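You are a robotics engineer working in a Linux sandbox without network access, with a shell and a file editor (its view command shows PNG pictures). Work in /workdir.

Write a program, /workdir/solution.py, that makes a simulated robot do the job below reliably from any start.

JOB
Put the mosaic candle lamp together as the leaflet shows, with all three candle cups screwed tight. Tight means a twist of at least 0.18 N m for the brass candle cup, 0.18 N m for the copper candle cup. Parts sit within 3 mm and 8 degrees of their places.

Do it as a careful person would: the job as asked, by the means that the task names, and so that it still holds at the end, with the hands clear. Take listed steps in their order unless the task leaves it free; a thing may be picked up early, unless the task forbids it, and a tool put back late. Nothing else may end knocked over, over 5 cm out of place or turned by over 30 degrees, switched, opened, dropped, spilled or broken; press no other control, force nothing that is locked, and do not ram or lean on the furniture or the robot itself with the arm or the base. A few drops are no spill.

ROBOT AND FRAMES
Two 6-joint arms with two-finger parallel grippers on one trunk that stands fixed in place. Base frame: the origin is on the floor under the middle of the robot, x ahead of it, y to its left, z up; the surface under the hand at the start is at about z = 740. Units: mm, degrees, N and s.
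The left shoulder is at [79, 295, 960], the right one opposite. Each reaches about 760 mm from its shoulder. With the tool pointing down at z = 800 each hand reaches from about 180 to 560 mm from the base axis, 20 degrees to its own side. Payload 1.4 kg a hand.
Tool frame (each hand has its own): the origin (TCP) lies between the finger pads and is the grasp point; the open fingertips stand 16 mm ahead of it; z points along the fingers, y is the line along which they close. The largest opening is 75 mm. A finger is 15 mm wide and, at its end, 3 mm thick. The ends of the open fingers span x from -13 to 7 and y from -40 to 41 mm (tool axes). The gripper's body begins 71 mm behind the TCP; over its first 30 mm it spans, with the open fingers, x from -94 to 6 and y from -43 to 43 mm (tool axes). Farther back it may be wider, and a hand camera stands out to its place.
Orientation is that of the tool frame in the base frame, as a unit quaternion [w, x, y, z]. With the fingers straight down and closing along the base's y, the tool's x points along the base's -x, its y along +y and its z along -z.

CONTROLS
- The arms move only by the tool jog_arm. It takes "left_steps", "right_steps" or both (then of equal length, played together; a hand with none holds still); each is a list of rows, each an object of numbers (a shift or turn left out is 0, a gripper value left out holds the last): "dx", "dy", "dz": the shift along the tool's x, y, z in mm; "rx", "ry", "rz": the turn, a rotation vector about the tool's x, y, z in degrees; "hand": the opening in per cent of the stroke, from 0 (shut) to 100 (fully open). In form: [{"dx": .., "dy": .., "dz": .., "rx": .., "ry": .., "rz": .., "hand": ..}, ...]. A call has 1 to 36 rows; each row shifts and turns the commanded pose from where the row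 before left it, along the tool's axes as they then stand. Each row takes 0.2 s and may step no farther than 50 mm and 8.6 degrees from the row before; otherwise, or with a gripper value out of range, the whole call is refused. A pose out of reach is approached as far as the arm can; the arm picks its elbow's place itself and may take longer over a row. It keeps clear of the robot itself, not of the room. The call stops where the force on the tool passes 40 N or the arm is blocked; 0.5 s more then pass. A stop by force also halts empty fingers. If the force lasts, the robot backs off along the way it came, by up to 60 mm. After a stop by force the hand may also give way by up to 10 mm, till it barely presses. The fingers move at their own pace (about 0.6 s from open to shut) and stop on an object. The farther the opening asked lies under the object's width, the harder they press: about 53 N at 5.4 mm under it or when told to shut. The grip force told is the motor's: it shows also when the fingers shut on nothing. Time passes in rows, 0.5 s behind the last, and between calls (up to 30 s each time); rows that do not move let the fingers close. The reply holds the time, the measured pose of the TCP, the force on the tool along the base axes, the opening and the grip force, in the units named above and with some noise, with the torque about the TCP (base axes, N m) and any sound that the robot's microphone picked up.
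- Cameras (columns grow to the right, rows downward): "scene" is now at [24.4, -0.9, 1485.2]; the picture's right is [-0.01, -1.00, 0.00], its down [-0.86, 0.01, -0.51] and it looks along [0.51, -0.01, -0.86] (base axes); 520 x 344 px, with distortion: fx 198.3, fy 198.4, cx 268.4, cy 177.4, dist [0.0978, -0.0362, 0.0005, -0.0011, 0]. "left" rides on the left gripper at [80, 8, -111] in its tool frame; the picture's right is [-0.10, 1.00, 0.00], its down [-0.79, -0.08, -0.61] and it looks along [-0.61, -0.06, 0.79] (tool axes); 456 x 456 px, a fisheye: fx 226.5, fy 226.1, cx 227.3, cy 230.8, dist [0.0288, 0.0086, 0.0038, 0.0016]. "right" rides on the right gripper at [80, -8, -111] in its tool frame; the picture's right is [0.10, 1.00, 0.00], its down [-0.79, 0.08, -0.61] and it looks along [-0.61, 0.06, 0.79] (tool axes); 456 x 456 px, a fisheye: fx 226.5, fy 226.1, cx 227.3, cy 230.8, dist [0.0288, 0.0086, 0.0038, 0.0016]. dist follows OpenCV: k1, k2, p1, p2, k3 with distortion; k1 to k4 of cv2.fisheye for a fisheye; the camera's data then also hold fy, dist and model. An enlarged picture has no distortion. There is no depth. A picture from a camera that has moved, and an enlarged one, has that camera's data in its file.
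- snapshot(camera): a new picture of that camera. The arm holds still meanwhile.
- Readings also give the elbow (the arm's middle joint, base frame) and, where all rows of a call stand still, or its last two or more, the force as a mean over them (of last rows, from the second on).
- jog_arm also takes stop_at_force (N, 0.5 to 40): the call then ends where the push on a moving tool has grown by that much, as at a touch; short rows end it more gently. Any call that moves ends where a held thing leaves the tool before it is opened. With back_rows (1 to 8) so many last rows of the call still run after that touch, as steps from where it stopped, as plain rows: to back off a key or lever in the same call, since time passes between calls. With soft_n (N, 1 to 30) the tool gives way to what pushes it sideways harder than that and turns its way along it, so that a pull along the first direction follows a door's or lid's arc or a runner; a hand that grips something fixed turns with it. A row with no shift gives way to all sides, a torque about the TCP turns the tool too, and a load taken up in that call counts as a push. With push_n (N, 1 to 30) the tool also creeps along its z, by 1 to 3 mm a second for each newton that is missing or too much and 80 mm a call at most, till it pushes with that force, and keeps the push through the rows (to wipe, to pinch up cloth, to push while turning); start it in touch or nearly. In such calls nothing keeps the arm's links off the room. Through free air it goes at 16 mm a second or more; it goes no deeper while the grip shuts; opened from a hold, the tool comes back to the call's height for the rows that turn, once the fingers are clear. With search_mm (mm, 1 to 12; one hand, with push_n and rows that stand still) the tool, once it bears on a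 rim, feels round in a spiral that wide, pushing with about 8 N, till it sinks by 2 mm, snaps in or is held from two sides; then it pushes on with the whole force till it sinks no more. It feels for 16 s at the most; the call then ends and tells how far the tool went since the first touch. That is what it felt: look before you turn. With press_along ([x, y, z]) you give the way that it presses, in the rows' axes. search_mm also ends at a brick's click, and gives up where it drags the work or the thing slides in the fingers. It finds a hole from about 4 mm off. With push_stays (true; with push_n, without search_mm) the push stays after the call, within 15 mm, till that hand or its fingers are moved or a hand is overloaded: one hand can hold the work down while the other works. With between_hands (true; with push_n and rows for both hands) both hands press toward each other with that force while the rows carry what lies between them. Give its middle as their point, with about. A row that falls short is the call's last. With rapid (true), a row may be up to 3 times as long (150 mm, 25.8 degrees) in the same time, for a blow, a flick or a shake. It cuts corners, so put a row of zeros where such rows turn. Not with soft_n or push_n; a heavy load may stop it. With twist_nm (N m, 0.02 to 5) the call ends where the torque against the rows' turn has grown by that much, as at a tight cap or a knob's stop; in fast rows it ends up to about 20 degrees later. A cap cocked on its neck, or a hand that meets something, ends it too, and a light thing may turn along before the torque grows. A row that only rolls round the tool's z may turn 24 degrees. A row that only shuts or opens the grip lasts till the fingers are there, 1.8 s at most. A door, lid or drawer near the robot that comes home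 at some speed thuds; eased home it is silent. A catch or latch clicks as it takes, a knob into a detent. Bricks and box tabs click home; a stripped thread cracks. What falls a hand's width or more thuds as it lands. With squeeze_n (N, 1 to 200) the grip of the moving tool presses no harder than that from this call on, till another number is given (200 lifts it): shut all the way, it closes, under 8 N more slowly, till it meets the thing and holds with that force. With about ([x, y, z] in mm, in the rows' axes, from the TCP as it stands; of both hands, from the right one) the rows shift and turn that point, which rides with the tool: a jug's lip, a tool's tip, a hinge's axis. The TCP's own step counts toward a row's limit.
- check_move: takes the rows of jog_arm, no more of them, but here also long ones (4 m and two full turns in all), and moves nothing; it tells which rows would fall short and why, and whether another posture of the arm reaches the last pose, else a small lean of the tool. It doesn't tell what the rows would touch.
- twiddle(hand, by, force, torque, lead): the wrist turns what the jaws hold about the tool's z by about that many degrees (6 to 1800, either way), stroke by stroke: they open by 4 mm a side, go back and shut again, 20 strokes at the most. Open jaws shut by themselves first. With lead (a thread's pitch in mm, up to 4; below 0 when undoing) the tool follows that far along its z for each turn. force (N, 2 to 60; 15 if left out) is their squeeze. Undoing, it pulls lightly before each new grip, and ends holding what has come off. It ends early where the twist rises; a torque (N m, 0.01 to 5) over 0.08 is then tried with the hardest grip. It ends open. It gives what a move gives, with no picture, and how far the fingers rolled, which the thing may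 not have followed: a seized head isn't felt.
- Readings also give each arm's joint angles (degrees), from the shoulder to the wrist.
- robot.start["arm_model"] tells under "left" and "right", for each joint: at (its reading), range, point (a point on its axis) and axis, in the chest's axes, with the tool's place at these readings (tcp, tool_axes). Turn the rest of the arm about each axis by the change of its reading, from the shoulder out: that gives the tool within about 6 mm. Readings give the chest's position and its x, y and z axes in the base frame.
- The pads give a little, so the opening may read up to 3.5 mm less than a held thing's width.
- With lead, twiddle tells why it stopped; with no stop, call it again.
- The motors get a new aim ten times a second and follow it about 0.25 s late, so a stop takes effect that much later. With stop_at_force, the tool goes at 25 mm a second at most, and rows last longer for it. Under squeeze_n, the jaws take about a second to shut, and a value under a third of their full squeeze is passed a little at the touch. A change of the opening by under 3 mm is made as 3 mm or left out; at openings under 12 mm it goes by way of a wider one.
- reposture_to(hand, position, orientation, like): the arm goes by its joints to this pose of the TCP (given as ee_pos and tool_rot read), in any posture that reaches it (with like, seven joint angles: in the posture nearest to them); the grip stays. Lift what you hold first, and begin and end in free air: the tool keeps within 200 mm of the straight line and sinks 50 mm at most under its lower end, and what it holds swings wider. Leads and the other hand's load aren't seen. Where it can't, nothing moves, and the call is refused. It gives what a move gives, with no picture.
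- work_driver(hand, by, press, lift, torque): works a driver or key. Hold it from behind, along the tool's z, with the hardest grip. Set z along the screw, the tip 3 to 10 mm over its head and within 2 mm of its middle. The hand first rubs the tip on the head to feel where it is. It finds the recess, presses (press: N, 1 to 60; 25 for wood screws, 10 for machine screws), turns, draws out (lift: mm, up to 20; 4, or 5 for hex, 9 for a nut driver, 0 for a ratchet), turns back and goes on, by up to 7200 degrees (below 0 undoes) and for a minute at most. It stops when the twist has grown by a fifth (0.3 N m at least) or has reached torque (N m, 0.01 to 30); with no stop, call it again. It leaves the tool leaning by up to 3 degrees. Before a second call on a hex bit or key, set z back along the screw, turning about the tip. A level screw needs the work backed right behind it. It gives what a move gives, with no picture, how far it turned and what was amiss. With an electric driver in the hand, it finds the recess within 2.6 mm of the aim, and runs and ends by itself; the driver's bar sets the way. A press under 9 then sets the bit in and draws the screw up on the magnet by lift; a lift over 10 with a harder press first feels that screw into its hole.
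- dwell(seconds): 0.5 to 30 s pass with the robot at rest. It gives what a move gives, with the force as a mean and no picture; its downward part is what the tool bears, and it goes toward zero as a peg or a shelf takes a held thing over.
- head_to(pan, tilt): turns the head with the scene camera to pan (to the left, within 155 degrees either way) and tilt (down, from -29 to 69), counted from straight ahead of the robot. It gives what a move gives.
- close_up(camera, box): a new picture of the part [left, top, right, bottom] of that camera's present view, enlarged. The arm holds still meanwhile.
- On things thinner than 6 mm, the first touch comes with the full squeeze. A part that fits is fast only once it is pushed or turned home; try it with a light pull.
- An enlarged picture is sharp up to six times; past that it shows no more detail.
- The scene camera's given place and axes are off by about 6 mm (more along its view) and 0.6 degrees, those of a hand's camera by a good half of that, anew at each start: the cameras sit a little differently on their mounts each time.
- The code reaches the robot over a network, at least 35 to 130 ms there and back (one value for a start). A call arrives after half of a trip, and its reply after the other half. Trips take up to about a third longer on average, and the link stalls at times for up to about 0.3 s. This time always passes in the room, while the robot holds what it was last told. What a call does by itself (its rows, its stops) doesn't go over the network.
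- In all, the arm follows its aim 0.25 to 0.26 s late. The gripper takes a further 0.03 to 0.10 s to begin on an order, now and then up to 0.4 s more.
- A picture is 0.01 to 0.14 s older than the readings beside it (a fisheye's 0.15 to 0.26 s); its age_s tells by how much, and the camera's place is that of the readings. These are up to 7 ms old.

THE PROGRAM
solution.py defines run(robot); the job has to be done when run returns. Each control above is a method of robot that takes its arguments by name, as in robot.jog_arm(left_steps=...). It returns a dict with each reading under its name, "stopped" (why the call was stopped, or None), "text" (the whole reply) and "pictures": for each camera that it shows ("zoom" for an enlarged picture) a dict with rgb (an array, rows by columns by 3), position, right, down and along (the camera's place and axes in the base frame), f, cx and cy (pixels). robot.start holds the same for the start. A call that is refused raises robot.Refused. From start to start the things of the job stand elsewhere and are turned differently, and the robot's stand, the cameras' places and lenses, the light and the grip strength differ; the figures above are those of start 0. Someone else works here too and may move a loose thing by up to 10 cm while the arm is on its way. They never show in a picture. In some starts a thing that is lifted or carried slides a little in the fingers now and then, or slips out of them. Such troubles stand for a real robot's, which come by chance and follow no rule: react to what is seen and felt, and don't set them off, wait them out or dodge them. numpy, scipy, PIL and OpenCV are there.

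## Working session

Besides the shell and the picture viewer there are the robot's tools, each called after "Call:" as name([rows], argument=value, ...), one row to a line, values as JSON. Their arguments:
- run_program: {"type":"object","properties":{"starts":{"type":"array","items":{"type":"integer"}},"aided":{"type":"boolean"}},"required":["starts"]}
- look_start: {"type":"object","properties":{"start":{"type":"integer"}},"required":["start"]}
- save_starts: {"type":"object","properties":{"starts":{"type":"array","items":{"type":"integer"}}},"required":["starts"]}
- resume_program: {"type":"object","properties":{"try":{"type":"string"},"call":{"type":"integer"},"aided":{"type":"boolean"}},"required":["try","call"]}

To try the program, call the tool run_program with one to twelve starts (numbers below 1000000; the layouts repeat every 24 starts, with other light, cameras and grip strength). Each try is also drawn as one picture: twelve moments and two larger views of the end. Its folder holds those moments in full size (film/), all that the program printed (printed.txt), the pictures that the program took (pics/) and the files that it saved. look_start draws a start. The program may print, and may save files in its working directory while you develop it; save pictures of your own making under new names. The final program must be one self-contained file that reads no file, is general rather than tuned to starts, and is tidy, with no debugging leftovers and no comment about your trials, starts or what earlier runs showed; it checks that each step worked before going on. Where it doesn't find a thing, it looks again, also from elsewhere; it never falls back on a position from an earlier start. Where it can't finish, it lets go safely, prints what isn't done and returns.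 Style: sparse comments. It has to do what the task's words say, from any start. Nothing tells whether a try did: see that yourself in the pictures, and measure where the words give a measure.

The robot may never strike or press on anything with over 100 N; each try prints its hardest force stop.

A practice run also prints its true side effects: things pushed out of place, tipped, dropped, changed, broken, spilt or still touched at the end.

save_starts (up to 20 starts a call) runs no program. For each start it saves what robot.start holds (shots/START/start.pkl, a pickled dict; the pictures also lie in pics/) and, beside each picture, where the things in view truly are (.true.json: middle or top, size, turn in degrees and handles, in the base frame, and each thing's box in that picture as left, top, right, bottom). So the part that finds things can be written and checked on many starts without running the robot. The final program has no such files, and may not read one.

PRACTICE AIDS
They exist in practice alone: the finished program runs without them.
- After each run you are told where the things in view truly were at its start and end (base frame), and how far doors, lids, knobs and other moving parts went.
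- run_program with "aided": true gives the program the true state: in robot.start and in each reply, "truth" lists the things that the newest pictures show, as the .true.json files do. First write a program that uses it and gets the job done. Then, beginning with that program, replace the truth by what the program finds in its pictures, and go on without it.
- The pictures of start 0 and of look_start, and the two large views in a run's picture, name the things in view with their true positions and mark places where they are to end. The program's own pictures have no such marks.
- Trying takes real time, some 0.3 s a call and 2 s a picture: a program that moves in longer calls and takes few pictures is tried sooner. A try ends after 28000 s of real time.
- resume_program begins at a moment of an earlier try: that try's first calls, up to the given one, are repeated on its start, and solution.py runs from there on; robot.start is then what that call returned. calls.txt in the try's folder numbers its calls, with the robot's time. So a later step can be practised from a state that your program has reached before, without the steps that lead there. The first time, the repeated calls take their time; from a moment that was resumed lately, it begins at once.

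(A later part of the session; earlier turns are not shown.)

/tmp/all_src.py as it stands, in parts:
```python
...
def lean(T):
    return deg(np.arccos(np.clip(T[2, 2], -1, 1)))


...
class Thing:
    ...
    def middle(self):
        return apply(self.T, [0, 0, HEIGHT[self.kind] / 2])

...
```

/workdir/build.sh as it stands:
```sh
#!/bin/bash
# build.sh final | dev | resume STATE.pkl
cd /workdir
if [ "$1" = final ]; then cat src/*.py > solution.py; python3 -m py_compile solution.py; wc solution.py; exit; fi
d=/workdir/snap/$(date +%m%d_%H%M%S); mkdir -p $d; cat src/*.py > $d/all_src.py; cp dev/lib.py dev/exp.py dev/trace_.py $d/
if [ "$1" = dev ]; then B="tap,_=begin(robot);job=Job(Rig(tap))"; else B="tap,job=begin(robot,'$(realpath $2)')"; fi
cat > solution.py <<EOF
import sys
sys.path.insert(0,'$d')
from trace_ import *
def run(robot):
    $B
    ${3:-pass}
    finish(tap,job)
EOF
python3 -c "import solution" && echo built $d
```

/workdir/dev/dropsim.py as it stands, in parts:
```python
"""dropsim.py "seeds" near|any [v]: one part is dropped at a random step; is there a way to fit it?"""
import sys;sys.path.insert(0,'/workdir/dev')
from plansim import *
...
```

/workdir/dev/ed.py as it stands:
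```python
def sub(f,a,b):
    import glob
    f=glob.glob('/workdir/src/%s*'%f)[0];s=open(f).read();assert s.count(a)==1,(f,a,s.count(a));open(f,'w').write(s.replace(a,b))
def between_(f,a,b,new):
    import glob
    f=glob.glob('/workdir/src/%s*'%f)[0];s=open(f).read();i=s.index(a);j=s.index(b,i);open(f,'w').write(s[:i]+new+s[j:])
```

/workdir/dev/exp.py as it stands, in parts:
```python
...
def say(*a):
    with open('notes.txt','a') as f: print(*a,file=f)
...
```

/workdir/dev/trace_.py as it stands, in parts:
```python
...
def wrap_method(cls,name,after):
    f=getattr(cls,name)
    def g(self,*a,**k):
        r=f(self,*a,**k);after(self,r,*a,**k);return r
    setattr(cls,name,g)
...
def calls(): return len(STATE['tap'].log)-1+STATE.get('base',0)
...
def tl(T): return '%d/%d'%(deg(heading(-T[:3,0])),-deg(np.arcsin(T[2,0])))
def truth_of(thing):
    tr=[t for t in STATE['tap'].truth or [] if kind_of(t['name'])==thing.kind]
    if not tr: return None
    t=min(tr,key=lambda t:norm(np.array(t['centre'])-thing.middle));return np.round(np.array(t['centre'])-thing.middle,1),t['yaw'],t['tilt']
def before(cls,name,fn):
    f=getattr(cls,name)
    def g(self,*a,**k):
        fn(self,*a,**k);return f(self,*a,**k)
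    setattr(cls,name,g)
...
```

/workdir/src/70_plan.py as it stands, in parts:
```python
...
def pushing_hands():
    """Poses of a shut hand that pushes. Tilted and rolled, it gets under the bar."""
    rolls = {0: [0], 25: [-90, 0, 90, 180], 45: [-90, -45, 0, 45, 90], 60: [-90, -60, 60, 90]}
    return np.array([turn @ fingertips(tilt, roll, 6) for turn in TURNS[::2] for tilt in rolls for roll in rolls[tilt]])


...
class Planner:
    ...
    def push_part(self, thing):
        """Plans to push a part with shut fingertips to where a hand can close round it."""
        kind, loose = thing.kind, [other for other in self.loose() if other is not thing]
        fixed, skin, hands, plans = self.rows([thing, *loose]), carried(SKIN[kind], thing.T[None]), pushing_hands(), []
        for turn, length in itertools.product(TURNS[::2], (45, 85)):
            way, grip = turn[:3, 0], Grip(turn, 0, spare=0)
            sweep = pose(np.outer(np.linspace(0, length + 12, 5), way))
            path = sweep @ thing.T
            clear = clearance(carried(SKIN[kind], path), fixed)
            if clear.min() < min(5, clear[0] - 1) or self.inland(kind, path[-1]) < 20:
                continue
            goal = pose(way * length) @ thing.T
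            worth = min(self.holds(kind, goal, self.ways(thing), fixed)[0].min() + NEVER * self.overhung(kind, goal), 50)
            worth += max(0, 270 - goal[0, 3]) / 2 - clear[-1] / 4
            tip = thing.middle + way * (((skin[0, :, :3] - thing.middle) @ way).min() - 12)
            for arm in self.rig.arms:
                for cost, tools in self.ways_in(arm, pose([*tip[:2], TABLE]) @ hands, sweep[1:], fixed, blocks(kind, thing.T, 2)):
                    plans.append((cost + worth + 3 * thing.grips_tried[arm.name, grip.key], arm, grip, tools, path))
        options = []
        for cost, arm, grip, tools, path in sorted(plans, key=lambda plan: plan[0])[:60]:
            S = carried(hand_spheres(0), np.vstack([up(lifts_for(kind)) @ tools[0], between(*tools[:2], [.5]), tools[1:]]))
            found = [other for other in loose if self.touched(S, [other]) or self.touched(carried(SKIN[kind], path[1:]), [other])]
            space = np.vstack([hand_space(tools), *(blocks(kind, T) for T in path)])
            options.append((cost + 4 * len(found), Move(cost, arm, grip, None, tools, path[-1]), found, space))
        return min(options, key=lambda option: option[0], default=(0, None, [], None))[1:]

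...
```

```bash
cd /workdir; cat > /tmp/e1.py <<'EOF'
import sys; sys.path.insert(0,'/workdir/dev')
from ed import *
sub('70','rolls = {0: [0], 25: [-90, 0, 90, 180], 45: [-90, -45, 0, 45, 90], 60: [-90, -60, 60, 90]}','rolls = {0: [0], 25: [-150, -90, 0, 90, 150, 180], 35: [-150, 150, 180], 45: [-90, -45, 0, 45, 90], 60: [-90, -60, 60, 90]}')
sub('70','np.linspace(0, length + 12, 5)','np.linspace(0, length + 15, 5)')
sub('70','@ way).min() - 12)','@ way).min() - 15)')
EOF
python3 /tmp/e1.py; cat dev/dropsim.py | head -80; cat dev/bg_plansim.sh
```

```text
"""dropsim.py "seeds" near|any [v]: one part is dropped at a random step; is there a way to fit it?"""
import sys;sys.path.insert(0,'/workdir/dev')
from plansim import *
import lib,plansim
ALL=list(lib.STEPS);RUNS=sorted(glob.glob('/workdir/runs/03[78]_start*'))
def case(seed,mode):
    rng=np.random.default_rng(seed)
    while True:
        k=rng.integers(16);f=RUNS[rng.integers(len(RUNS))]+'/state_%02d.pkl'%k
        if os.path.exists(f) and k!=2:
            job,_=pickle.load(open(f,'rb'))
            if not job.missing and not any(a.load for a in job.rig.arms) and job.foot.fitted: break
    for t in job.things: t.strayed=False;t.grips_tried.clear()
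    job.__class__=Sim;job.rng=rng;job.rig.reply=dict(job.rig.reply);job.log=[];job.moves=0;job.worst=0;job.stroke=999;job.disturb_at=-1;job.slip=0;job.farthest=700
    kind,colour,side,z,top=ALL[k];t=max([t for t in job.loose() if (t.kind,t.colour)==(kind,colour)],key=lambda t:side*t.T[1,3])
    for o in job.loose():
        if o is not t and (o.kind,o.colour)==(kind,colour): o.colour='other'
    P=PITCHES[kind];pitch=P[rng.integers(len(P))]
    while not (job.free_place(t,job.foot.T[:2,3],(80,135),pitch,-5) if mode=='near' else job.free_place(t,t.middle[:2],(0,60),pitch,-5)): pass
    return job,t,k,f
def run(seed,mode,verbose):
    job,t,k,f=case(seed,mode);lib.STEPS[:]=ALL[:k+1];t0=time.time();res='ok'
    rel=apply(inv(across(job.foot.T)),t.middle)[:2].round();at=t.middle[:2].round();ln=round(lean(t.T))
    ti=Trouble.__init__;Trouble.__init__=lambda s,*a:(ti(s,*a),job.log.append('T:'+a[0]))[0]
    try:
        for _ in range(7):
            try:
                while job.done<=k and not job.slack_cup: job.advance()
                break
            except Trouble as e:
                err=e
                if 'no way' in str(e): res='FAIL %s'%err;break
        else: res='FAIL %s'%err
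    except Exception as e: res='CRASH '+traceback.format_exc()[-600:]
    Trouble.__init__=ti;lib.STEPS[:]=ALL
    print(seed,res,f[14:-4],t.kind,ln,at,rel,'moves',job.moves,'pushes',sum(l.startswith('PUSH') for l in job.log),'%.0fs'%(time.time()-t0),' | '.join(job.log) if verbose else '',flush=True)
if __name__=='__main__':
    for seed in eval(sys.argv[1]): run(seed,sys.argv[2],len(sys.argv)>3)
#!/bin/bash
# bg_plansim.sh LAYOUTS SEEDS TAG
d=/tmp/ps/$3; mkdir -p $d; cat /workdir/src/*.py > $d/all_src.py; cp /workdir/dev/lib.py $d/; sed "s#/workdir/dev#$d#" /workdir/dev/plansim.py > $d/plansim.py
cd $d; OMP_NUM_THREADS=1 OPENBLAS_NUM_THREADS=1 nohup nice -n 15 python3 plansim.py "$1" "$2" > out.txt 2>&1 &
```

```bash
cd /workdir; cat src/10_base.py src/20_shapes.py src/65_space.py
```

```text
"""Assembles the mosaic candle lamp with two soft arms, guided by the cameras."""
import collections
import contextlib
import functools
import itertools

import cv2
import numpy as np
from scipy.spatial import ConvexHull
from scipy.spatial.transform import Rotation

TABLE = 740.0
SIDE = {"left": 1, "right": -1}
EX, EY, EZ = np.eye(3)
rad, deg, norm = np.radians, np.degrees, np.linalg.norm


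class Trouble(Exception):
    """A step did not work; it may be tried again."""


MISHAPS = Trouble, ValueError, IndexError, RuntimeError, cv2.error


# ---------------------------------------------------------------- poses (4 x 4)

def unit(v):
    return v / (norm(v, axis=-1, keepdims=True) + 1e-12)


def pose(p=(0, 0, 0), R=np.eye(3)):
    p, R = np.asarray(p, float), np.asarray(R, float)
    T = np.zeros(np.broadcast_shapes(p.shape[:-1], R.shape[:-2]) + (4, 4))
    T[..., :3, :3], T[..., :3, 3], T[..., 3, 3] = R, p, 1
    return T


def spin(axis, angle):
    """Turn about the x, y or z axis (0, 1, 2), in radians."""
    c, s = np.cos(angle), np.sin(angle)
    T = np.tile(np.eye(4), np.shape(angle) + (1, 1))
    i, j = (axis + 1) % 3, (axis + 2) % 3
    T[..., i, i], T[..., i, j], T[..., j, i], T[..., j, j] = c, -s, s, c
    return T


def inv(T):
    R = np.swapaxes(T[..., :3, :3], -1, -2)
    return pose(-(R @ T[..., :3, 3:])[..., 0], R)


def apply(T, X):
    return np.asarray(X, float) @ np.swapaxes(T[..., :3, :3], -1, -2) + (T[..., None, :3, 3] if T.ndim > 2 else T[:3, 3])


def rotvec(T):
    return Rotation.from_matrix(T[..., :3, :3]).as_rotvec()


def nudge(x, pivot):
    """Motion that turns by x[3:] about the pivot and shifts by x[:3]."""
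    R = Rotation.from_rotvec(x[3:]).as_matrix()
    return pose(pivot + x[:3] - R @ pivot, R)


def twist(T, pivot):
    return np.r_[apply(T, pivot) - pivot, rotvec(T)]


def between(A, B, t):
    t = np.asarray(t, float)[..., None]
    return pose(A[:3, 3] + t * (B - A)[:3, 3], A[:3, :3] @ Rotation.from_rotvec(t * rotvec(inv(A) @ B)).as_matrix())


def swing(a, b):
    """Shortest rotation vector from direction a to direction b."""
    return unit(np.cross(a, b)) * np.arccos(np.clip(a @ b, -1, 1))


def lean(T):
    return deg(np.arccos(np.clip(T[2, 2], -1, 1)))


def heading(v):
    return np.arctan2(v[..., 1], v[..., 0])


def wrap(a, period=2 * np.pi):
    return (a + period / 2) % period - period / 2


def up(z):
    return pose(np.multiply.outer(z, EZ))


# ---------------------------------------------------------------- arm kinematics

Q_LOW, Q_HIGH = rad([-148, -88, 2, -88, 2, -118]), rad([173, 118, 175, 88, 178, 118])
UPPER_ARM, FOREARM, ELBOW_BEND = 264.0, np.hypot(245, 60), np.arctan2(60, 245)
TOOL = pose([166.3, 0, -44]) @ spin(1, np.pi / 2)
DOWN = spin(1, np.pi)


def shoulder(side):
    return np.array([60.0, 300 * side, 960])


def frames(side, q):
    """Frames of the six joints, then of the tool."""
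    F = [pose(shoulder(side)) @ spin(2, -side * q[..., 0])]
    for offset, axis, angle in (([20, 0, 0], 1, q[..., 1]), ([0, 0, UPPER_ARM], 1, q[..., 2] - np.pi / 2),
                                ([245, 0, 60], 1, q[..., 3]), ([74, 0, 0], 2, side * (q[..., 4] - np.pi / 2)),
                                ([0, 0, 0], 0, -side * q[..., 5])):
        F.append(F[-1] @ pose(offset) @ spin(axis, angle))
    return F + [F[-1] @ TOOL]


def joints(side, T, error=None):
    """Joint angles for tool poses, and the room left to the nearest limit in degrees."""
    x, y, z = (T[..., :3, k] for k in range(3))
    w = T[..., :3, 3] - 44 * x - 166.3 * z - shoulder(side)
    pan = heading(w)
    c, s = np.cos(pan), np.sin(pan)
    pitch = np.arctan2(-z[..., 2], z[..., 0] * c + z[..., 1] * s)
    yaw = np.arcsin(np.clip(z[..., 1] * c - z[..., 0] * s, -1, 1))
    out, high = np.hypot(w[..., 0], w[..., 1]) - 20 - 74 * np.cos(pitch), w[..., 2] + 74 * np.sin(pitch)
    cos = (out ** 2 + high ** 2 - UPPER_ARM ** 2 - FOREARM ** 2) / (2 * UPPER_ARM * FOREARM)
    bend = np.arccos(np.clip(cos, -1, 1))
    lift = np.arctan2(out, high) - np.arctan2(FOREARM * np.sin(bend), UPPER_ARM + FOREARM * np.cos(bend))
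    top = np.stack([np.sin(pitch) * c, np.sin(pitch) * s, np.cos(pitch)], -1)
    roll = np.arctan2(-(y * top).sum(-1), -(x * top).sum(-1))
    elbow = bend + ELBOW_BEND
    q = np.stack([-side * pan, lift, elbow, pitch + np.pi / 2 - lift - elbow, np.pi / 2 + side * yaw, side * roll], -1)
    if error:
        q = q - error(q - error(q))
        bend = q[..., 2] - ELBOW_BEND
    room = deg(np.minimum(q - Q_LOW, Q_HIGH - q).min(-1))
    return q, np.minimum(room, np.minimum(deg(bend) - 10, 25 + 100 * (1 - cos)) - 1000 * np.maximum(cos - 1, 0))


def aimed(yaw, tilt):
    """Tool attitude: fingers down, then swung toward the heading yaw by tilt."""
    return spin(2, yaw) @ spin(1, -tilt) @ DOWN


# ---------------------------------------------------------------- shapes

def box_corners(low, high):
    return np.where(np.indices((2, 2, 2)).reshape(3, -1).T, high, low)


class Lathe:
    """Turned part. The outline runs anticlockwise in (radius, height, mark); a mark of 1 is a
    ring that shows, 0 shows only on the silhouette, -1 is never relied on."""

    def __init__(self, *outline):
        outline = np.array(outline, float)
        self.P, self.mark = outline[:, :2], outline[:, 2]
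        step = np.roll(self.P, -1, 0) - self.P
        self.length, self.normal = norm(step, axis=1), unit(step[:, ::-1] * [1, -1])
        (_, z0), (r, z1) = self.P.min(0), self.P.max(0)
        self.low, self.high = np.array([-r, -r, z0]), np.array([r, r, z1])
        grid = np.zeros((int((z1 - z0) * 5) + 12, int(r * 5) + 12), np.uint8)
        cv2.fillPoly(grid, [np.round((self.P - [0, z0 - 1]) * 80).astype(np.int32)], 1, shift=4)
        self.grid = cv2.erode(grid, np.ones((3, 3), np.uint8)) > 0
        rings = [apply(spin(2, np.linspace(0, 2 * np.pi, 21)), [[r, 0, z]])[:, 0] for r, z in self.P]
        self.pieces = [np.vstack([rings[i - 1], rings[i]]) for i in range(len(rings)) if self.normal[i - 1, 0] > .05]

    def inside(self, X):
        i = ((X[..., 2] - self.low[2] + 1) * 5 + .5).astype(int).clip(0, self.grid.shape[0] - 1)
        j = (np.hypot(X[..., 0], X[..., 1]) * 5 + .5).astype(int).clip(0, self.grid.shape[1] - 1)
        return self.grid[i, j]

    def edges(self, eye, step):
        """Points and tangents of the rings and silhouette lines seen from the eye."""
        away, toward = np.hypot(eye[0], eye[1]) + 1e-9, heading(eye)
        out = [np.zeros((0, 6))]
        for i, (r, z) in enumerate(self.P):
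            n, m, j = self.normal[i], self.normal[i - 1], (i + 1) % len(self.P)
            if r > 1 and self.mark[i] >= 0:
                a = np.linspace(0, 2 * np.pi, max(16, int(2 * np.pi * r / step)), endpoint=False)
                u = away * np.cos(a - toward) - r
                f, g = n[0] * u + n[1] * (eye[2] - z) > 0, m[0] * u + m[1] * (eye[2] - z) > 0
                a = a[f | g if self.mark[i] else f ^ g]
                out.append(np.c_[r * np.cos(a), r * np.sin(a), 0 * a + z, -np.sin(a), np.cos(a), 0 * a])
            if n[0] > .05 and max(self.mark[i], self.mark[j]) >= 0:
                cos = (r - n[1] * (eye[2] - z) / n[0]) / away
                count = int(self.length[i] / step + .5)
                if abs(cos) < .97 and count:
                    rr, zz = (self.P[i] + np.outer((np.arange(count) + .5) / count, self.P[j] - self.P[i])).T
                    for a in (toward + np.arccos(cos), toward - np.arccos(cos)):
                        along = [-n[1] * np.cos(a), -n[1] * np.sin(a), n[0]]
                        out.append(np.c_[rr * np.cos(a), rr * np.sin(a), zz, np.tile(along, (count, 1))])
        return np.vstack(out)


class Block:
    """Box, maybe with a square hole down its middle; axes names the directions of its useful edges."""

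    def __init__(self, low, high, hole=0, axes=(0, 1, 2)):
        self.low, self.high, self.hole, self.axes = np.array(low, float), np.array(high, float), hole, axes
        self.pieces = [box_corners(self.low, self.high)]

    def inside(self, X):
        solid = ((X > self.low + .25) & (X < self.high - .25)).all(-1)
        return solid & (np.abs(X[..., :2]).max(-1) > self.hole + .25) if self.hole else solid

    def edges(self, eye, step):
        boxes = [(self.low, self.high, self.axes)]
        if self.hole:
            boxes.append((np.r_[-self.hole, -self.hole, self.high[2]], np.r_[self.hole, self.hole, self.high[2]], (0, 1)))
        out = []
        for low, high, axes in boxes:
            for k in axes:
                i, j = (k + 1) % 3, (k + 2) % 3
                count = max(2, int((high - low)[k] / step))
                for a in {low[i], high[i]}:
                    for b in {low[j], high[j]}:
                        line = np.zeros((count, 6))
                        line[:, i], line[:, j], line[:, 3 + k] = a, b, 1
                        line[:, k] = np.linspace(low[k] + 1, high[k] - 1, count)
                        out.append(line)
        return np.vstack(out)


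class Wire:
    """Outline that hides nothing."""

    def __init__(self, corners):
        self.P, self.low, self.high = corners, corners.min(0), corners.max(0)

    def inside(self, X):
        return np.zeros(X.shape[:-1], bool)

    def edges(self, eye, step):
        return np.array([(*p, *unit(b - a)) for a, b in zip(self.P, self.P[1:]) for p in np.linspace(a, b, 9)[1::2]])


def hides(shape, X, eye):
    """Which points lie behind the shape, both in the shape's frame."""
    d = unit(eye - X) + 1e-9
    a, b = (shape.low - X) / d, (shape.high - X) / d
    near, far = np.maximum(np.minimum(a, b).max(1), .5), np.minimum(np.maximum(a, b).min(1), norm(eye - X, axis=1))
    hit = far > near
    t = near[hit, None] + (far - near)[hit, None] * np.linspace(0, 1, 48)
    hit[hit] = shape.inside(X[hit, None] + d[hit, None] * t[..., None]).any(1)
    return hit


FINGERTIP = np.array([(-23.7, 0, -9.3), (-16, 0, 2.4), (-10.5, 0, 8.9), (-6, 0, 13.4), (0, 0, 15.4), (7, 0, 14.6), (7, 1.9, 15.4), (7, 2.8, 13.9),
                      (7, 3.4, 8.9), (7, 4.1, 3.1), (7, 5.4, -4.9), (7, 6.7, -11.6), (7, 8.2, -15.9), (7, 11.5, -23.6)])
ARM_REACH = 95.0
HERE = np.eye(4)
BAR_END = Lathe((0, 0, 0), (16, 0, 0), (16, 11, 0), (15.2, 12, 1), (0, 12, 0))
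STUD = Lathe((0, 12, -1), (3.8, 12, 0), (3.8, 15, 0), (2.9, 15, -1), (2.9, 24.3, 0), (2.3, 25, 1), (0, 25, 0))
FOOT_BASE = Lathe((0, 0, 0), (72, 0, 0), (72, 7, 0), (68, 11.5, 0), (45, 19, 0), (22, 25, 0), (22, 32, 1), (0, 32, 0))
ROD_SQUARE = Block((-4, -4, 32), (4, 4, 114), axes=(2,))
ROD_ROUND = Lathe((0, 114, -1), (3.9, 114, 0), (3.9, 171.5, 0), (3.1, 172.5, 1), (0, 172.5, 0))
SHAPES = {
    "foot": [(FOOT_BASE, HERE), (ROD_SQUARE, HERE), (ROD_ROUND, HERE)],
    "bell": [(Lathe((6, 0, 1), (20.8, 0, 0), (20.8, 7, 0), (21.6, 8.5, 0), (20.8, 9.3, 1), (13.4, 18.5, 0), (13.9, 26, 1), (6, 26, 1)), HERE)],
    "ball": [(Lathe((6, 0, 1), (13.1, 0, 0), (21.7, 8, 1), (22.9, 10.5, 1), (25.2, 16, 0), (25.2, 28, 0), (22.9, 33.5, 1), (21.7, 36, 1),
                    (13.1, 44, 1), (6, 44, 1)), HERE)],
    "bar": [(Block((-15, -16, 0), (15, 16, 12), hole=4.4), HERE)]
    + [(Block((x, -7.3, 0), (x + 66, 7.3, 11.6), axes=(0,)), HERE) for x in (-81, 15)]
    + [(shape, pose([x, 0, 0])) for x in (-ARM_REACH, ARM_REACH) for shape in (BAR_END, STUD)],
    "column": [(Lathe((4.2, 0, 1), (14, 0, 0), (14, 9, 1), (9.2, 14, 1), (9.2, 31, 0), (14, 36, 0), (14, 45, 1), (4.2, 45, 1)), HERE)],
    "pan": [(Lathe((4.2, 0, 0), (28.8, 0, 0), (29.3, 10.5, 0), (29.9, 11.2, 0), (29.1, 12, 0), (27, 12, 0), (26.1, 4, -1), (4.2, 4, 1)), HERE)],
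    "cup": [(Lathe((4, 0, 1), (12.9, 0, 1), (12.9, 31, 0), (14.2, 34, 1), (10.8, 34, 1), (10, 30, -1), (10, 16, -1), (3.3, 16, -1)), HERE)],
    "candle": [(Lathe((0, 0, 0), (9.1, 0, 0), (9.1, 39.5, 0), (.7, 43.5, -1), (.7, 48, 0), (0, 48, 0)), HERE)],
    "shade": [(Lathe((21, 0, -1), (24.2, 0, 0), (24.7, 10, 0), (28, 20, 0), (29.6, 30, 0), (30.1, 38, 0), (29.4, 46, 0), (27.4, 56, 0),
                     (23.9, 66, 0), (22.2, 72, 0), (22.8, 80, 1), (18.8, 80, 1), (22, 40, -1)), HERE)],
    "leaflet": [(Block((-4, -222, 0), (30, 222, 315)), spin(1, rad(30))), (Block((0, -222, 0), (210, 222, 15)), HERE)],
}
EXTENT = {kind: (np.min([T[:3, 3] + s.low for s, T in parts], 0), np.max([T[:3, 3] + s.high for s, T in parts], 0))
          for kind, parts in SHAPES.items()}
HEIGHT = {kind: high[2] for kind, (_, high) in EXTENT.items()}


# ---------------------------------------------------------------- free space

# Upright blocks with rounded corners: x, half length, half width, corner radius, bottom, top.
BLOCKS = {
    "foot": [(0, 0, 0, 72, 0, 12), (0, 0, 0, 66, 12, 17), (0, 0, 0, 50, 17, 25), (0, 0, 0, 22, 25, 32), (0, 4, 4, 0, 32, 114), (0, 0, 0, 4, 114, 173)],
    "bell": [(0, 0, 0, 21.8, 0, 15), (0, 0, 0, 16, 15, 26)],
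    "ball": [(0, 0, 0, 25, 0, 38), (0, 0, 0, 19, 38, 44)],
    "bar": [(0, 95, 7.5, 0, 0, 12), (0, 15, 16, 0, 0, 12), *[(x, 0, 0, r, 0, top) for x in (-95, 95) for r, top in ((16, 12), (4, 25))]],
    "column": [(0, 0, 0, 14, 0, 45)],
    "pan": [(0, 0, 0, 30, 0, 12)],
    "cup": [(0, 0, 0, 14, 0, 34)],
    "candle": [(0, 0, 0, 9.2, 0, 45)],
    "shade": [(0, 0, 0, 30, 0, 62), (0, 0, 0, 26, 62, 80)],
    "leaflet": [(97 + z * .29, 97 - z * .29, 210, 0, z, z + 33) for z in range(0, 260, 33)],
}
# The robot's platform, shoulders and mast: x, y, heading, half length, half width, corner radius, bottom, top.
ROBOT_BODY = np.array([(30, 0, 0, 130, 432, 10, 830, 872), (60, 300, 0, 0, 0, 80, 840, 1030), (60, -300, 0, 0, 0, 80, 840, 1030),
                       (-60, 0, 0, 0, 0, 70, 840, 1500)], float)


def parking(side):
    return pose([230, 480 * side, 1050]) @ aimed(rad(45 * side), rad(20))


def parked(side):
    return 170, 420 * side, 0, 0, 0, 130, 1020, 1400


def blocks(kind, T, pad=0):
    if T[2, 2] > .9:
        rows = [(*apply(T, [x, 0, 0])[:2], heading(T[:3, 0]), a, b, r, T[2, 3] + z0, T[2, 3] + z1) for x, a, b, r, z0, z1 in BLOCKS[kind]]
    else:
        low, high = EXTENT[kind]
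        middle, half = apply(T, (low + high) / 2), (high - low) / 2
        turn = heading(T[:3, 2 if abs(T[2, 2]) < .7 and kind != "bar" else 0])
        a, b, c = np.abs(spin(2, -turn)[:3, :3] @ T[:3, :3]) @ half
        rows = [(*middle[:2], turn, a, b, 0, middle[2] - c, middle[2] + c)]
    return np.array(rows, float) + [0, 0, 0, 0, 0, pad, -pad, pad]


def skin(kind):
    """Points on a part's outside, as spheres (x, y, z, radius)."""
    out = []
    for x, a, b, r, z0, z1 in BLOCKS[kind]:
        if r:
            turn = np.linspace(0, 2 * np.pi, int(r * .45) + 4, endpoint=False)
            ring = np.c_[x + r * np.cos(turn), r * np.sin(turn)]
        else:
            ring = [(x + u, v) for u in np.linspace(-a, a, int(a / 7) + 2) for v in (-b, b)]
        out += [(*p, z, 0) for p in ring for z in np.linspace(z0, z1, int((z1 - z0) / 25) + 2)]
    return np.array(out, float)


def finger_spheres():
    out = []
    for z in (14.5, 9, 2, -6, -16, -28, -42, -54, -64):
        back = np.interp(-z, [-16, 0, 42, 60], [-6, -14, -50, -94])
        r = np.interp(-z, [-16, 8, 70], [3, 7, 27]) / 2
        for x in np.linspace(7 - min(r, 6), back + min(r, 6), int((7 - back) / (9 - z / 6)) + 2):
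            out += [(x, y, z, min(r, 6)) for y in {min(r, 6), 2 * r - min(r, 6)}]
    return np.array(out)


SKIN = {kind: skin(kind) for kind in BLOCKS}
FINGER_SPHERES = finger_spheres()
PALM_SPHERES = np.array(
    [(x, y, -78, 8) for x in np.linspace(-88, 0, 7) for y in np.linspace(-38, 38, 6)]
    + [(x, y, -64, 6) for x in np.linspace(-88, -30, 7) for y in np.linspace(-36, 36, 9)]
    + [(x, y, -92, 12) for x in (-84, -44, -4) for y in (-33, 0, 33)]
    + [(-44, 0, -118, 34), (-44, 0, -180, 72), (86, -6, -120, 14.5), (86, 6, -120, 14.5)]
    + [(x, 0, -128, 8) for x in range(-5, 80, 12)], float)


def hand_spheres(opening):
    finger = FINGER_SPHERES + [0, opening / 2, 0, 0]
    return np.vstack([finger, finger * [1, -1, 1, 1], PALM_SPHERES])


def carried(spheres, T):
    X = apply(T, spheres[:, :3])
    return np.concatenate([X, np.broadcast_to(spheres[:, 3:], X.shape[:-1] + (1,))], -1)


def forearm(side, q):
    elbow, wrist = (F[:, None, :3, 3] for F in frames(side, q)[2:4])
    X = elbow + (wrist - elbow) * np.linspace(0, 1, 5)[:, None]
    return np.concatenate([X, X[..., :1] * 0 + 55], -1)


def gaps(S, rows, far=40):
    """Least distance from each set of spheres to each block, up to far."""
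    out, shape = np.full((len(S), len(rows)), float(far)), S.shape[:2]
    x, y, z, size = np.ascontiguousarray(S.reshape(-1, 4).T, np.float32)
    low, owner = z - size, np.repeat(np.arange(shape[0]), shape[1])
    for k, (cx, cy, turn, a, b, r, z0, z1) in enumerate(rows):
        i = np.flatnonzero(low < z1 + far)
        i = i[np.maximum(np.abs(x[i] - cx), np.abs(y[i] - cy)) - size[i] < a + b + r + far]
        if len(i):
            dx, dy, c, s = x[i] - cx, y[i] - cy, np.cos(turn), np.sin(turn)
            u, v = np.abs(dx * c + dy * s) - a, np.abs(dy * c - dx * s) - b
            flat = np.hypot(u.clip(0), v.clip(0)) + np.maximum(u, v).clip(max=0) - r
            high = np.maximum(z0 - z[i], z[i] - z1)
            np.minimum.at(out[:, k], owner[i], np.hypot(flat.clip(0), high.clip(0)) + np.maximum(flat, high).clip(max=0) - size[i])
    return out


def clearance(S, rows, far=40):
    return gaps(S, rows, far).min(1, initial=far)


def over_table(S):
    return (S[..., 2] - S[..., 3]).min(-1) - TABLE
```

```bash
cd /workdir; cat >> dev/trace_.py <<'EOF'
before(Hands,'push',lambda s,t,m:say('PUSH',calls(),t,t.middle.round(),m.arm.name,tl(m.place[0]),[T[:3,3].round().tolist() for T in m.place[[0,1,-1]]],'cost %.0f'%m.cost))
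wrap_method(Bench,'lies_as_thought',lambda s,r,a,t:say('  lies',r,t,'lean %.0f'%lean(t.T),truth_of(t)))
EOF
(OMP_NUM_THREADS=1 timeout 560 python3 dev/dropsim.py "[24,25,31,44]" near > /tmp/d1.txt 2>&1 &) ; OMP_NUM_THREADS=1 timeout 560 python3 dev/dropsim.py "[48,64,72]" near > /tmp/d2.txt 2>&1; sleep 5; cut -c1-250 /tmp/d1.txt /tmp/d2.txt
```

```text
24 FAIL no way to slide the brass pan 037_start1015/state_06 pan 180 [244. -78.] [-104.   -7.] moves 0 pushes 0 2s 
25 ok 037_start1011/state_08 cup 180 [309. 101.] [ 99. -13.] moves 4 pushes 1 20s 
31 FAIL no way to slide the brass cup 038_start1028/state_08 cup 0 [ 241. -155.] [-101.   32.] moves 0 pushes 0 2s 
48 ok 038_start1021/state_07 cup 180 [265. -65.] [-90. -36.] moves 4 pushes 1 20s 
64 FAIL no way to slide the blue shade 038_start1019/state_13 shade 0 [237. 121.] [127.  -7.] moves 0 pushes 0 4s 
72 FAIL no way to slide the red shade 038_start1027/state_15 shade 90 [292.  39.] [111. -14.] moves 0 pushes 0 3s 
```

```bash
cd /workdir; grep -E "CHECKPOINT|TROUBLE|GAVE" runs/038_start1025/notes.txt | head -20 | cut -c1-150; echo; grep -E "CHECKPOINT|TROUBLE|GAVE" runs/038_start1029/notes.txt | head -24 | cut -c1-150; ./build.sh resume runs/038_start1025/state_03.pkl "[setattr(t,'strayed',False) for t in job.things+job.missing]; del STEPS[5:]"
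```

```text
CHECKPOINT 00u2 call 11
CHECKPOINT 00u1 call 34
CHECKPOINT 00u0 call 54
TROUBLE 75 the brass bell sits badly in the hand
CHECKPOINT 00u0 call 102
CHECKPOINT 00u0 call 112
TROUBLE 117 the brass cup lies the other way round
CHECKPOINT 00 call 207
CHECKPOINT 01 call 269
CHECKPOINT 02 call 333
CHECKPOINT 03 call 460
TROUBLE 508 the left arm met something
CHECKPOINT 03 call 519
TROUBLE 519 no way to move the brass column
TROUBLE 519 no way to move the brass column
TROUBLE 519 no way to move the brass column
TROUBLE 519 no way to move the brass column
TROUBLE 519 no way to move the brass column
TROUBLE 519 no way to move the brass column
TROUBLE 519 no way to move the brass column

CHECKPOINT 00u2 call 11
CHECKPOINT 00u1 call 35
CHECKPOINT 00u0 call 54
TROUBLE 75 something has been moved
CHECKPOINT 00u0 call 86
CHECKPOINT 00u0 call 106
CHECKPOINT 00 call 232
CHECKPOINT 01 call 289
TROUBLE 301 the painted ball has slipped
CHECKPOINT 01 call 312
TROUBLE 315 the painted ball is not where it was
CHECKPOINT 01 call 326
TROUBLE 343 the painted ball has slipped
CHECKPOINT 01 call 370
CHECKPOINT 01 call 380
TROUBLE 383 the painted ball is not where it was
CHECKPOINT 01 call 394
TROUBLE 397 the painted ball is not where it was
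CHECKPOINT 01 call 408
TROUBLE 425 the painted ball has slipped
CHECKPOINT 01 call 452
CHECKPOINT 01 call 462
TROUBLE 479 the painted ball has slipped
CHECKPOINT 01 call 506
built /workdir/snap/1227_183556
```

Call:
resume_program(try="038_start1025", call=519)

```text
start 1025: the program ran to its end; ended at 972 s after 158 calls; force stops 0; side effects: none; picture: runs/039_start1025/film.png
truly, at the start (base frame, mm): lamp foot middle [500.0, -74.0, 826.0], turned -93.0 degrees; brass bell middle [375.0, 22.0, 753.0], turned -63.0 degrees; painted ball middle [500.0, 92.0, 762.0], turned -41.0 degrees; arm bar middle [633.0, 172.0, 752.0], turned -100.0 degrees; brass column middle [610.0, -38.0, 762.0], turned -20.0 degrees; drip pan middle [245.0, 184.0, 746.0], turned -18.0 degrees; short candle middle [512.0, -530.0, 761.0], turned -173.0 degrees; blue mosaic shade middle [724.0, -63.0, 780.0], turned -125.0 degrees; drip pan middle [395.0, 188.0, 746.0], turned 33.0 degrees; short candle middle [447.0, -239.0, 761.0], turned -25.0 degrees; blue mosaic shade middle [568.0, -278.0, 780.0], turned -10.0 degrees; drip pan middle [545.0, 353.0, 746.0], turned -14.0 degrees; short candle middle [609.0, -178.0, 761.0], turned 159.0 degrees; red mosaic shade middle [517.0, -418.0, 780.0], turned -62.0 degrees; brass candle cup middle [330.0, -201.0, 754.0], turned -20.0 degrees; brass candle cup middle [360.0, -134.0, 754.0], turned -150.0 degrees
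truly, at the end (base frame, mm): lamp foot middle [329.0, 25.0, 826.0], turned -68.0 degrees; brass bell middle [329.0, 24.0, 785.0], turned 150.0 degrees; painted ball middle [329.0, 24.0, 820.0], turned 162.0 degrees; arm bar middle [329.0, 25.0, 854.0], turned -68.0 degrees; brass column middle [329.0, 25.0, 876.0], turned -68.0 degrees; drip pan middle [245.0, 184.0, 746.0], turned -18.0 degrees; short candle middle [512.0, -530.0, 761.0], turned -173.0 degrees; blue mosaic shade middle [724.0, -63.0, 780.0], turned -125.0 degrees; drip pan middle [395.0, 188.0, 746.0], turned 33.0 degrees; short candle middle [447.0, -239.0, 761.0], turned -25.0 degrees; blue mosaic shade middle [568.0, -278.0, 780.0], turned -10.0 degrees; drip pan middle [293.0, 112.0, 860.0], turned -111.0 degrees; short candle middle [609.0, -178.0, 761.0], turned 159.0 degrees; red mosaic shade middle [517.0, -418.0, 780.0], turned -62.0 degrees; brass candle cup middle [330.0, -201.0, 754.0], turned -20.0 degrees; brass candle cup middle [360.0, -134.0, 754.0], turned -150.0 degrees
```

```bash
cd /workdir; grep -vE "^  (fit|lower)" runs/039_start1025/notes.txt | cut -c1-200 | head -70
```

```text
TAKE 519 brass column [407.  78. 754.] left 8/0 > -40/0 [414. 317. 754.] w 45.0 cost 35
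  lies True brass column lean 90 None
  took gap 45.2 truth None
  seat True gap 45.2 mid [ 9.49 -1.75  6.23] lean 89.9
  seat True gap 45.2 mid [ 9.32 -1.33  5.5 ] lean 89.9
  seat True gap 45.2 mid [ 9.37 -1.73  6.18] lean 90.2
  set brass column truth None
TAKE 553 brass column [400. 300. 754.] left 56/46 > 90/-43 [500. 160. 740.] w 28 cost 18
  lies True brass column lean 90 None
  took gap 23.9 truth None
  seat True gap 23.9 mid [ 0.06 -0.44  6.31] lean 89.9
  seat True gap 23.9 mid [-0.3  -0.59  6.59] lean 2.1
  seat True gap 23.9 mid [-0.26 -1.02  6.83] lean 0.7
  set brass column truth None
TAKE 586 brass column [500. 160. 762.] left 19/30 > -67/30 [330.  27. 854.] w 28 cost 11
  took gap 25.4 truth None
  seat True gap 25.4 mid [ 2.42 -0.49 -1.64] lean 0.9
  seat True gap 25.4 mid [ 1.72 -0.49 -1.3 ] lean 0.3
  seat True gap 25.4 mid [ 1.72 -0.26 -1.92] lean 0.1
   STOP 99 jog_arm stopped in row 3 (left hand): it sank and bears again, or is held from two sides; the commanded pose is now the measured one
  seek 618 ['the left tool went since the first touch: [-0.4, 0.0, -9.0]'] gap 25.2
  inspect 633 brass column (array([ 1.7, -0.3,  0.8]), 0.2)
TIME 914.9
CHECKPOINT 04 call 633
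TAKE 633 brass pan [548. 359. 746.] left 10/15 > -87/15 [293. 117. 854.] w 59.5 cost 10
  took gap 58.1 truth None
  seat True gap 58.1 mid [ 1.73 -0.52 11.97] lean 0.1
  seat True gap 58.1 mid [ 1.5  -0.69 11.77] lean 0.9
  seat True gap 58.1 mid [ 1.49 -0.37 11.  ] lean 0.1
  inspect 676 brass pan (array([0.3, 0.1, 2.3]), 1.2)
TIME 965.6
CHECKPOINT 05 call 676
DONE
TIMES total 278 cpu 31 {'jog_arm': (115, 207), 'close_up': (37, 34), 'snapshot': (6, 8)}
```

```bash
cd /workdir; ./build.sh resume runs/038_start1029/state_00.pkl "[setattr(t,'strayed',False) for t in job.things+job.missing]; del STEPS[3:]"
```

```text
built /workdir/snap/1227_185404
```

Call:
resume_program(try="038_start1029", call=232)

```text
start 1029: the program ran to its end; ended at 790 s after 318 calls; force stops 0; side effects: none; picture: runs/040_start1029/film.png
truly, at the start (base frame, mm): lamp foot middle [634.0, 32.0, 826.0], turned 122.0 degrees; brass bell middle [436.0, 169.0, 753.0], turned 15.0 degrees; painted ball middle [415.0, 437.0, 762.0], turned 42.0 degrees; arm bar middle [635.0, 283.0, 752.0], turned -99.0 degrees; brass column middle [347.0, 6.0, 762.0], turned -9.0 degrees; drip pan middle [257.0, 240.0, 746.0], turned 145.0 degrees; short candle middle [498.0, 8.0, 761.0], turned -167.0 degrees; blue mosaic shade middle [343.0, -136.0, 780.0], turned 110.0 degrees; drip pan middle [448.0, 291.0, 746.0], turned -168.0 degrees; short candle middle [500.0, 148.0, 761.0], turned 23.0 degrees; blue mosaic shade middle [510.0, -156.0, 780.0], turned -146.0 degrees; drip pan middle [304.0, 347.0, 746.0], turned -55.0 degrees; short candle middle [431.0, 26.0, 761.0], turned -143.0 degrees; red mosaic shade middle [598.0, -290.0, 780.0], turned 168.0 degrees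; brass candle cup middle [427.0, -123.0, 754.0], turned -46.0 degrees; brass candle cup middle [378.0, -384.0, 754.0], turned 53.0 degrees
truly, at the end (base frame, mm): lamp foot middle [292.0, 58.0, 826.0], turned 168.0 degrees; brass bell middle [291.0, 58.0, 785.0], turned -155.0 degrees; painted ball middle [291.0, 59.0, 820.0], turned 106.0 degrees; arm bar middle [292.0, 58.0, 854.0], turned -101.0 degrees; brass column middle [441.0, -300.0, 762.0], turned 130.0 degrees; drip pan middle [257.0, 240.0, 746.0], turned 145.0 degrees; short candle middle [302.0, -318.0, 761.0], turned 84.0 degrees; blue mosaic shade middle [343.0, -136.0, 780.0], turned 110.0 degrees; drip pan middle [448.0, 291.0, 746.0], turned -168.0 degrees; short candle middle [500.0, 148.0, 761.0], turned 23.0 degrees; blue mosaic shade middle [510.0, -156.0, 780.0], turned -146.0 degrees; drip pan middle [288.0, 341.0, 746.0], turned -52.0 degrees; short candle middle [304.0, 280.0, 761.0], turned 177.0 degrees; red mosaic shade middle [598.0, -290.0, 780.0], turned 168.0 degrees; brass candle cup middle [427.0, -123.0, 754.0], turned -46.0 degrees; brass candle cup middle [378.0, -384.0, 754.0], turned 53.0 degrees
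```

```bash
cd /workdir; grep -vE "^  (fit|lower)" runs/040_start1029/notes.txt | cut -c1-200 | head -90
```

```text
TAKE 232 brass bell [433. 170. 753.] left -120/-21 > 70/-21 [288.  58. 772.] w 43 cost 10
  took gap 40.8 truth None
  seat True gap 40.8 mid [ 2.71 -0.18  5.62] lean 0.5
  seat True gap 40.8 mid [ 2.49 -0.49  5.34] lean 1.2
  seat True gap 40.8 mid [ 2.37 -0.23  5.54] lean 0.4
  seat True gap 40.8 mid [ 2.39 -0.24  5.44] lean 0.2
  inspect 293 brass bell (array([-1.2,  0.2,  4.5]), 0.1)
  inspect 296 brass bell (array([-0.1,  1.6,  0.3]), 0.2)
TIME 453.8
CHECKPOINT 01 call 296
TAKE 296 painted ball [412. 439. 762.] left 119/-19 > 69/-19 [290.  58. 798.] w 50 cost 10
  took gap 47.8 truth None
   STOP 76 jog_arm stopped in row 10 (left hand): the held thing left the tool; the commanded pose is now the measured one
  seat False gap 0.0 mid [ 0.87 -0.    0.04] lean 0.1
TROUBLE 308 the painted ball has slipped
SURVEY 319 17 missing []
TIME 480.2
CHECKPOINT 01 call 319
TAKE 319 painted ball [333. 358. 762.] left 39/-14 > 69/-14 [290.  59. 798.] w 50 cost 11
  lies False painted ball lean 69 None
TROUBLE 322 the painted ball lies otherwise than it seemed
TAKE 323 painted ball [332. 356. 765.] left 38/38 > 69/-29 [290.  59. 798.] w 50 cost 11
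  lies False painted ball lean 102 None
TROUBLE 326 the painted ball lies otherwise than it seemed
TAKE 327 painted ball [333. 356. 764.] left 35/7 > -96/25 [423. 142. 764.] w 50 cost 26
  lies True painted ball lean 102 None
  took gap 45.6 truth None
  seat True gap 45.6 mid [0.99 0.03 5.23] lean 105.6
  seat True gap 45.6 mid [ 0.72 -0.1   4.74] lean 84.1
  seat True gap 45.6 mid [1.45 0.35 4.74] lean 85.4
  set painted ball truth None
TAKE 361 painted ball [421. 120. 766.] right 83/55 > -50/-29 [290.  59. 798.] w 50 cost 11
  lies True painted ball lean 85 None
  took gap 45.6 truth None
  seat True gap 45.6 mid [ 1.64 -0.03 -0.06] lean 84.8
  seat True gap 45.6 mid [2.03 0.19 0.33] lean 1.0
  seat True gap 45.6 mid [1.63 0.08 0.87] lean 0.3
  inspect 417 painted ball (array([ 0.7,  0. , -1.3]), 0.1)
TIME 626.9
CHECKPOINT 02 call 417
TAKE 417 brass bar [633. 286. 752.] left 51/50 > 83/50 [593. 333. 740.] w 32 cost 7
  took gap 31.2 truth None
  slid z0 t0 F1,4 | z-0 t0 F1,4 | z-0 t0 F1,3 | z1 t1 F4,2 | z1 t1 F5,1 | z2 t0 F3,1 | z2 t0 F2,-0 | z2 t0 F5,1 | z3 t0 F4,1 | z3 t1 F1,1 | z4 t1 F4,3 | z4 t2 F1,0 | z5 t2 F4,1 | z5 t2 F4,4 | z5 t2 F1
TAKE 465 brass bar [593. 331. 752.] left -67/53 > -60/53 [520. 380. 740.] w 32 cost 22
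  took gap 29.8 truth None
  seat True gap 29.8 mid [-2.73 -0.26  8.18] lean 1.8
  seat True gap 29.8 mid [-2.99 -0.65  7.82] lean 1.7
  seat True gap 29.8 mid [-3.04 -0.78  7.97] lean 0.1
  set brass bar truth None
TAKE 501 brass bar [523. 379. 752.] left 120/-14 > 79/-14 [289.  58. 842.] w 32 cost 13
  took gap 29.8 truth None
  seat True gap 29.8 mid [ 2.28 -0.51  6.23] lean 0.3
  seat True gap 29.8 mid [ 2.24 -0.33  6.41] lean 0.8
  seat True gap 29.8 mid [ 2.34 -0.35  6.44] lean 0.4
  inspect 549 brass bar (array([-0.8, -0.8, -0.2]), 0.6)
TIME 784.9
CHECKPOINT 03 call 549
DONE
TIMES total 504 cpu 45 {'jog_arm': (238, 391), 'close_up': (68, 58), 'snapshot': (10, 11), 'head_to': (1, 1), 'dwell': (1, 1)}
```

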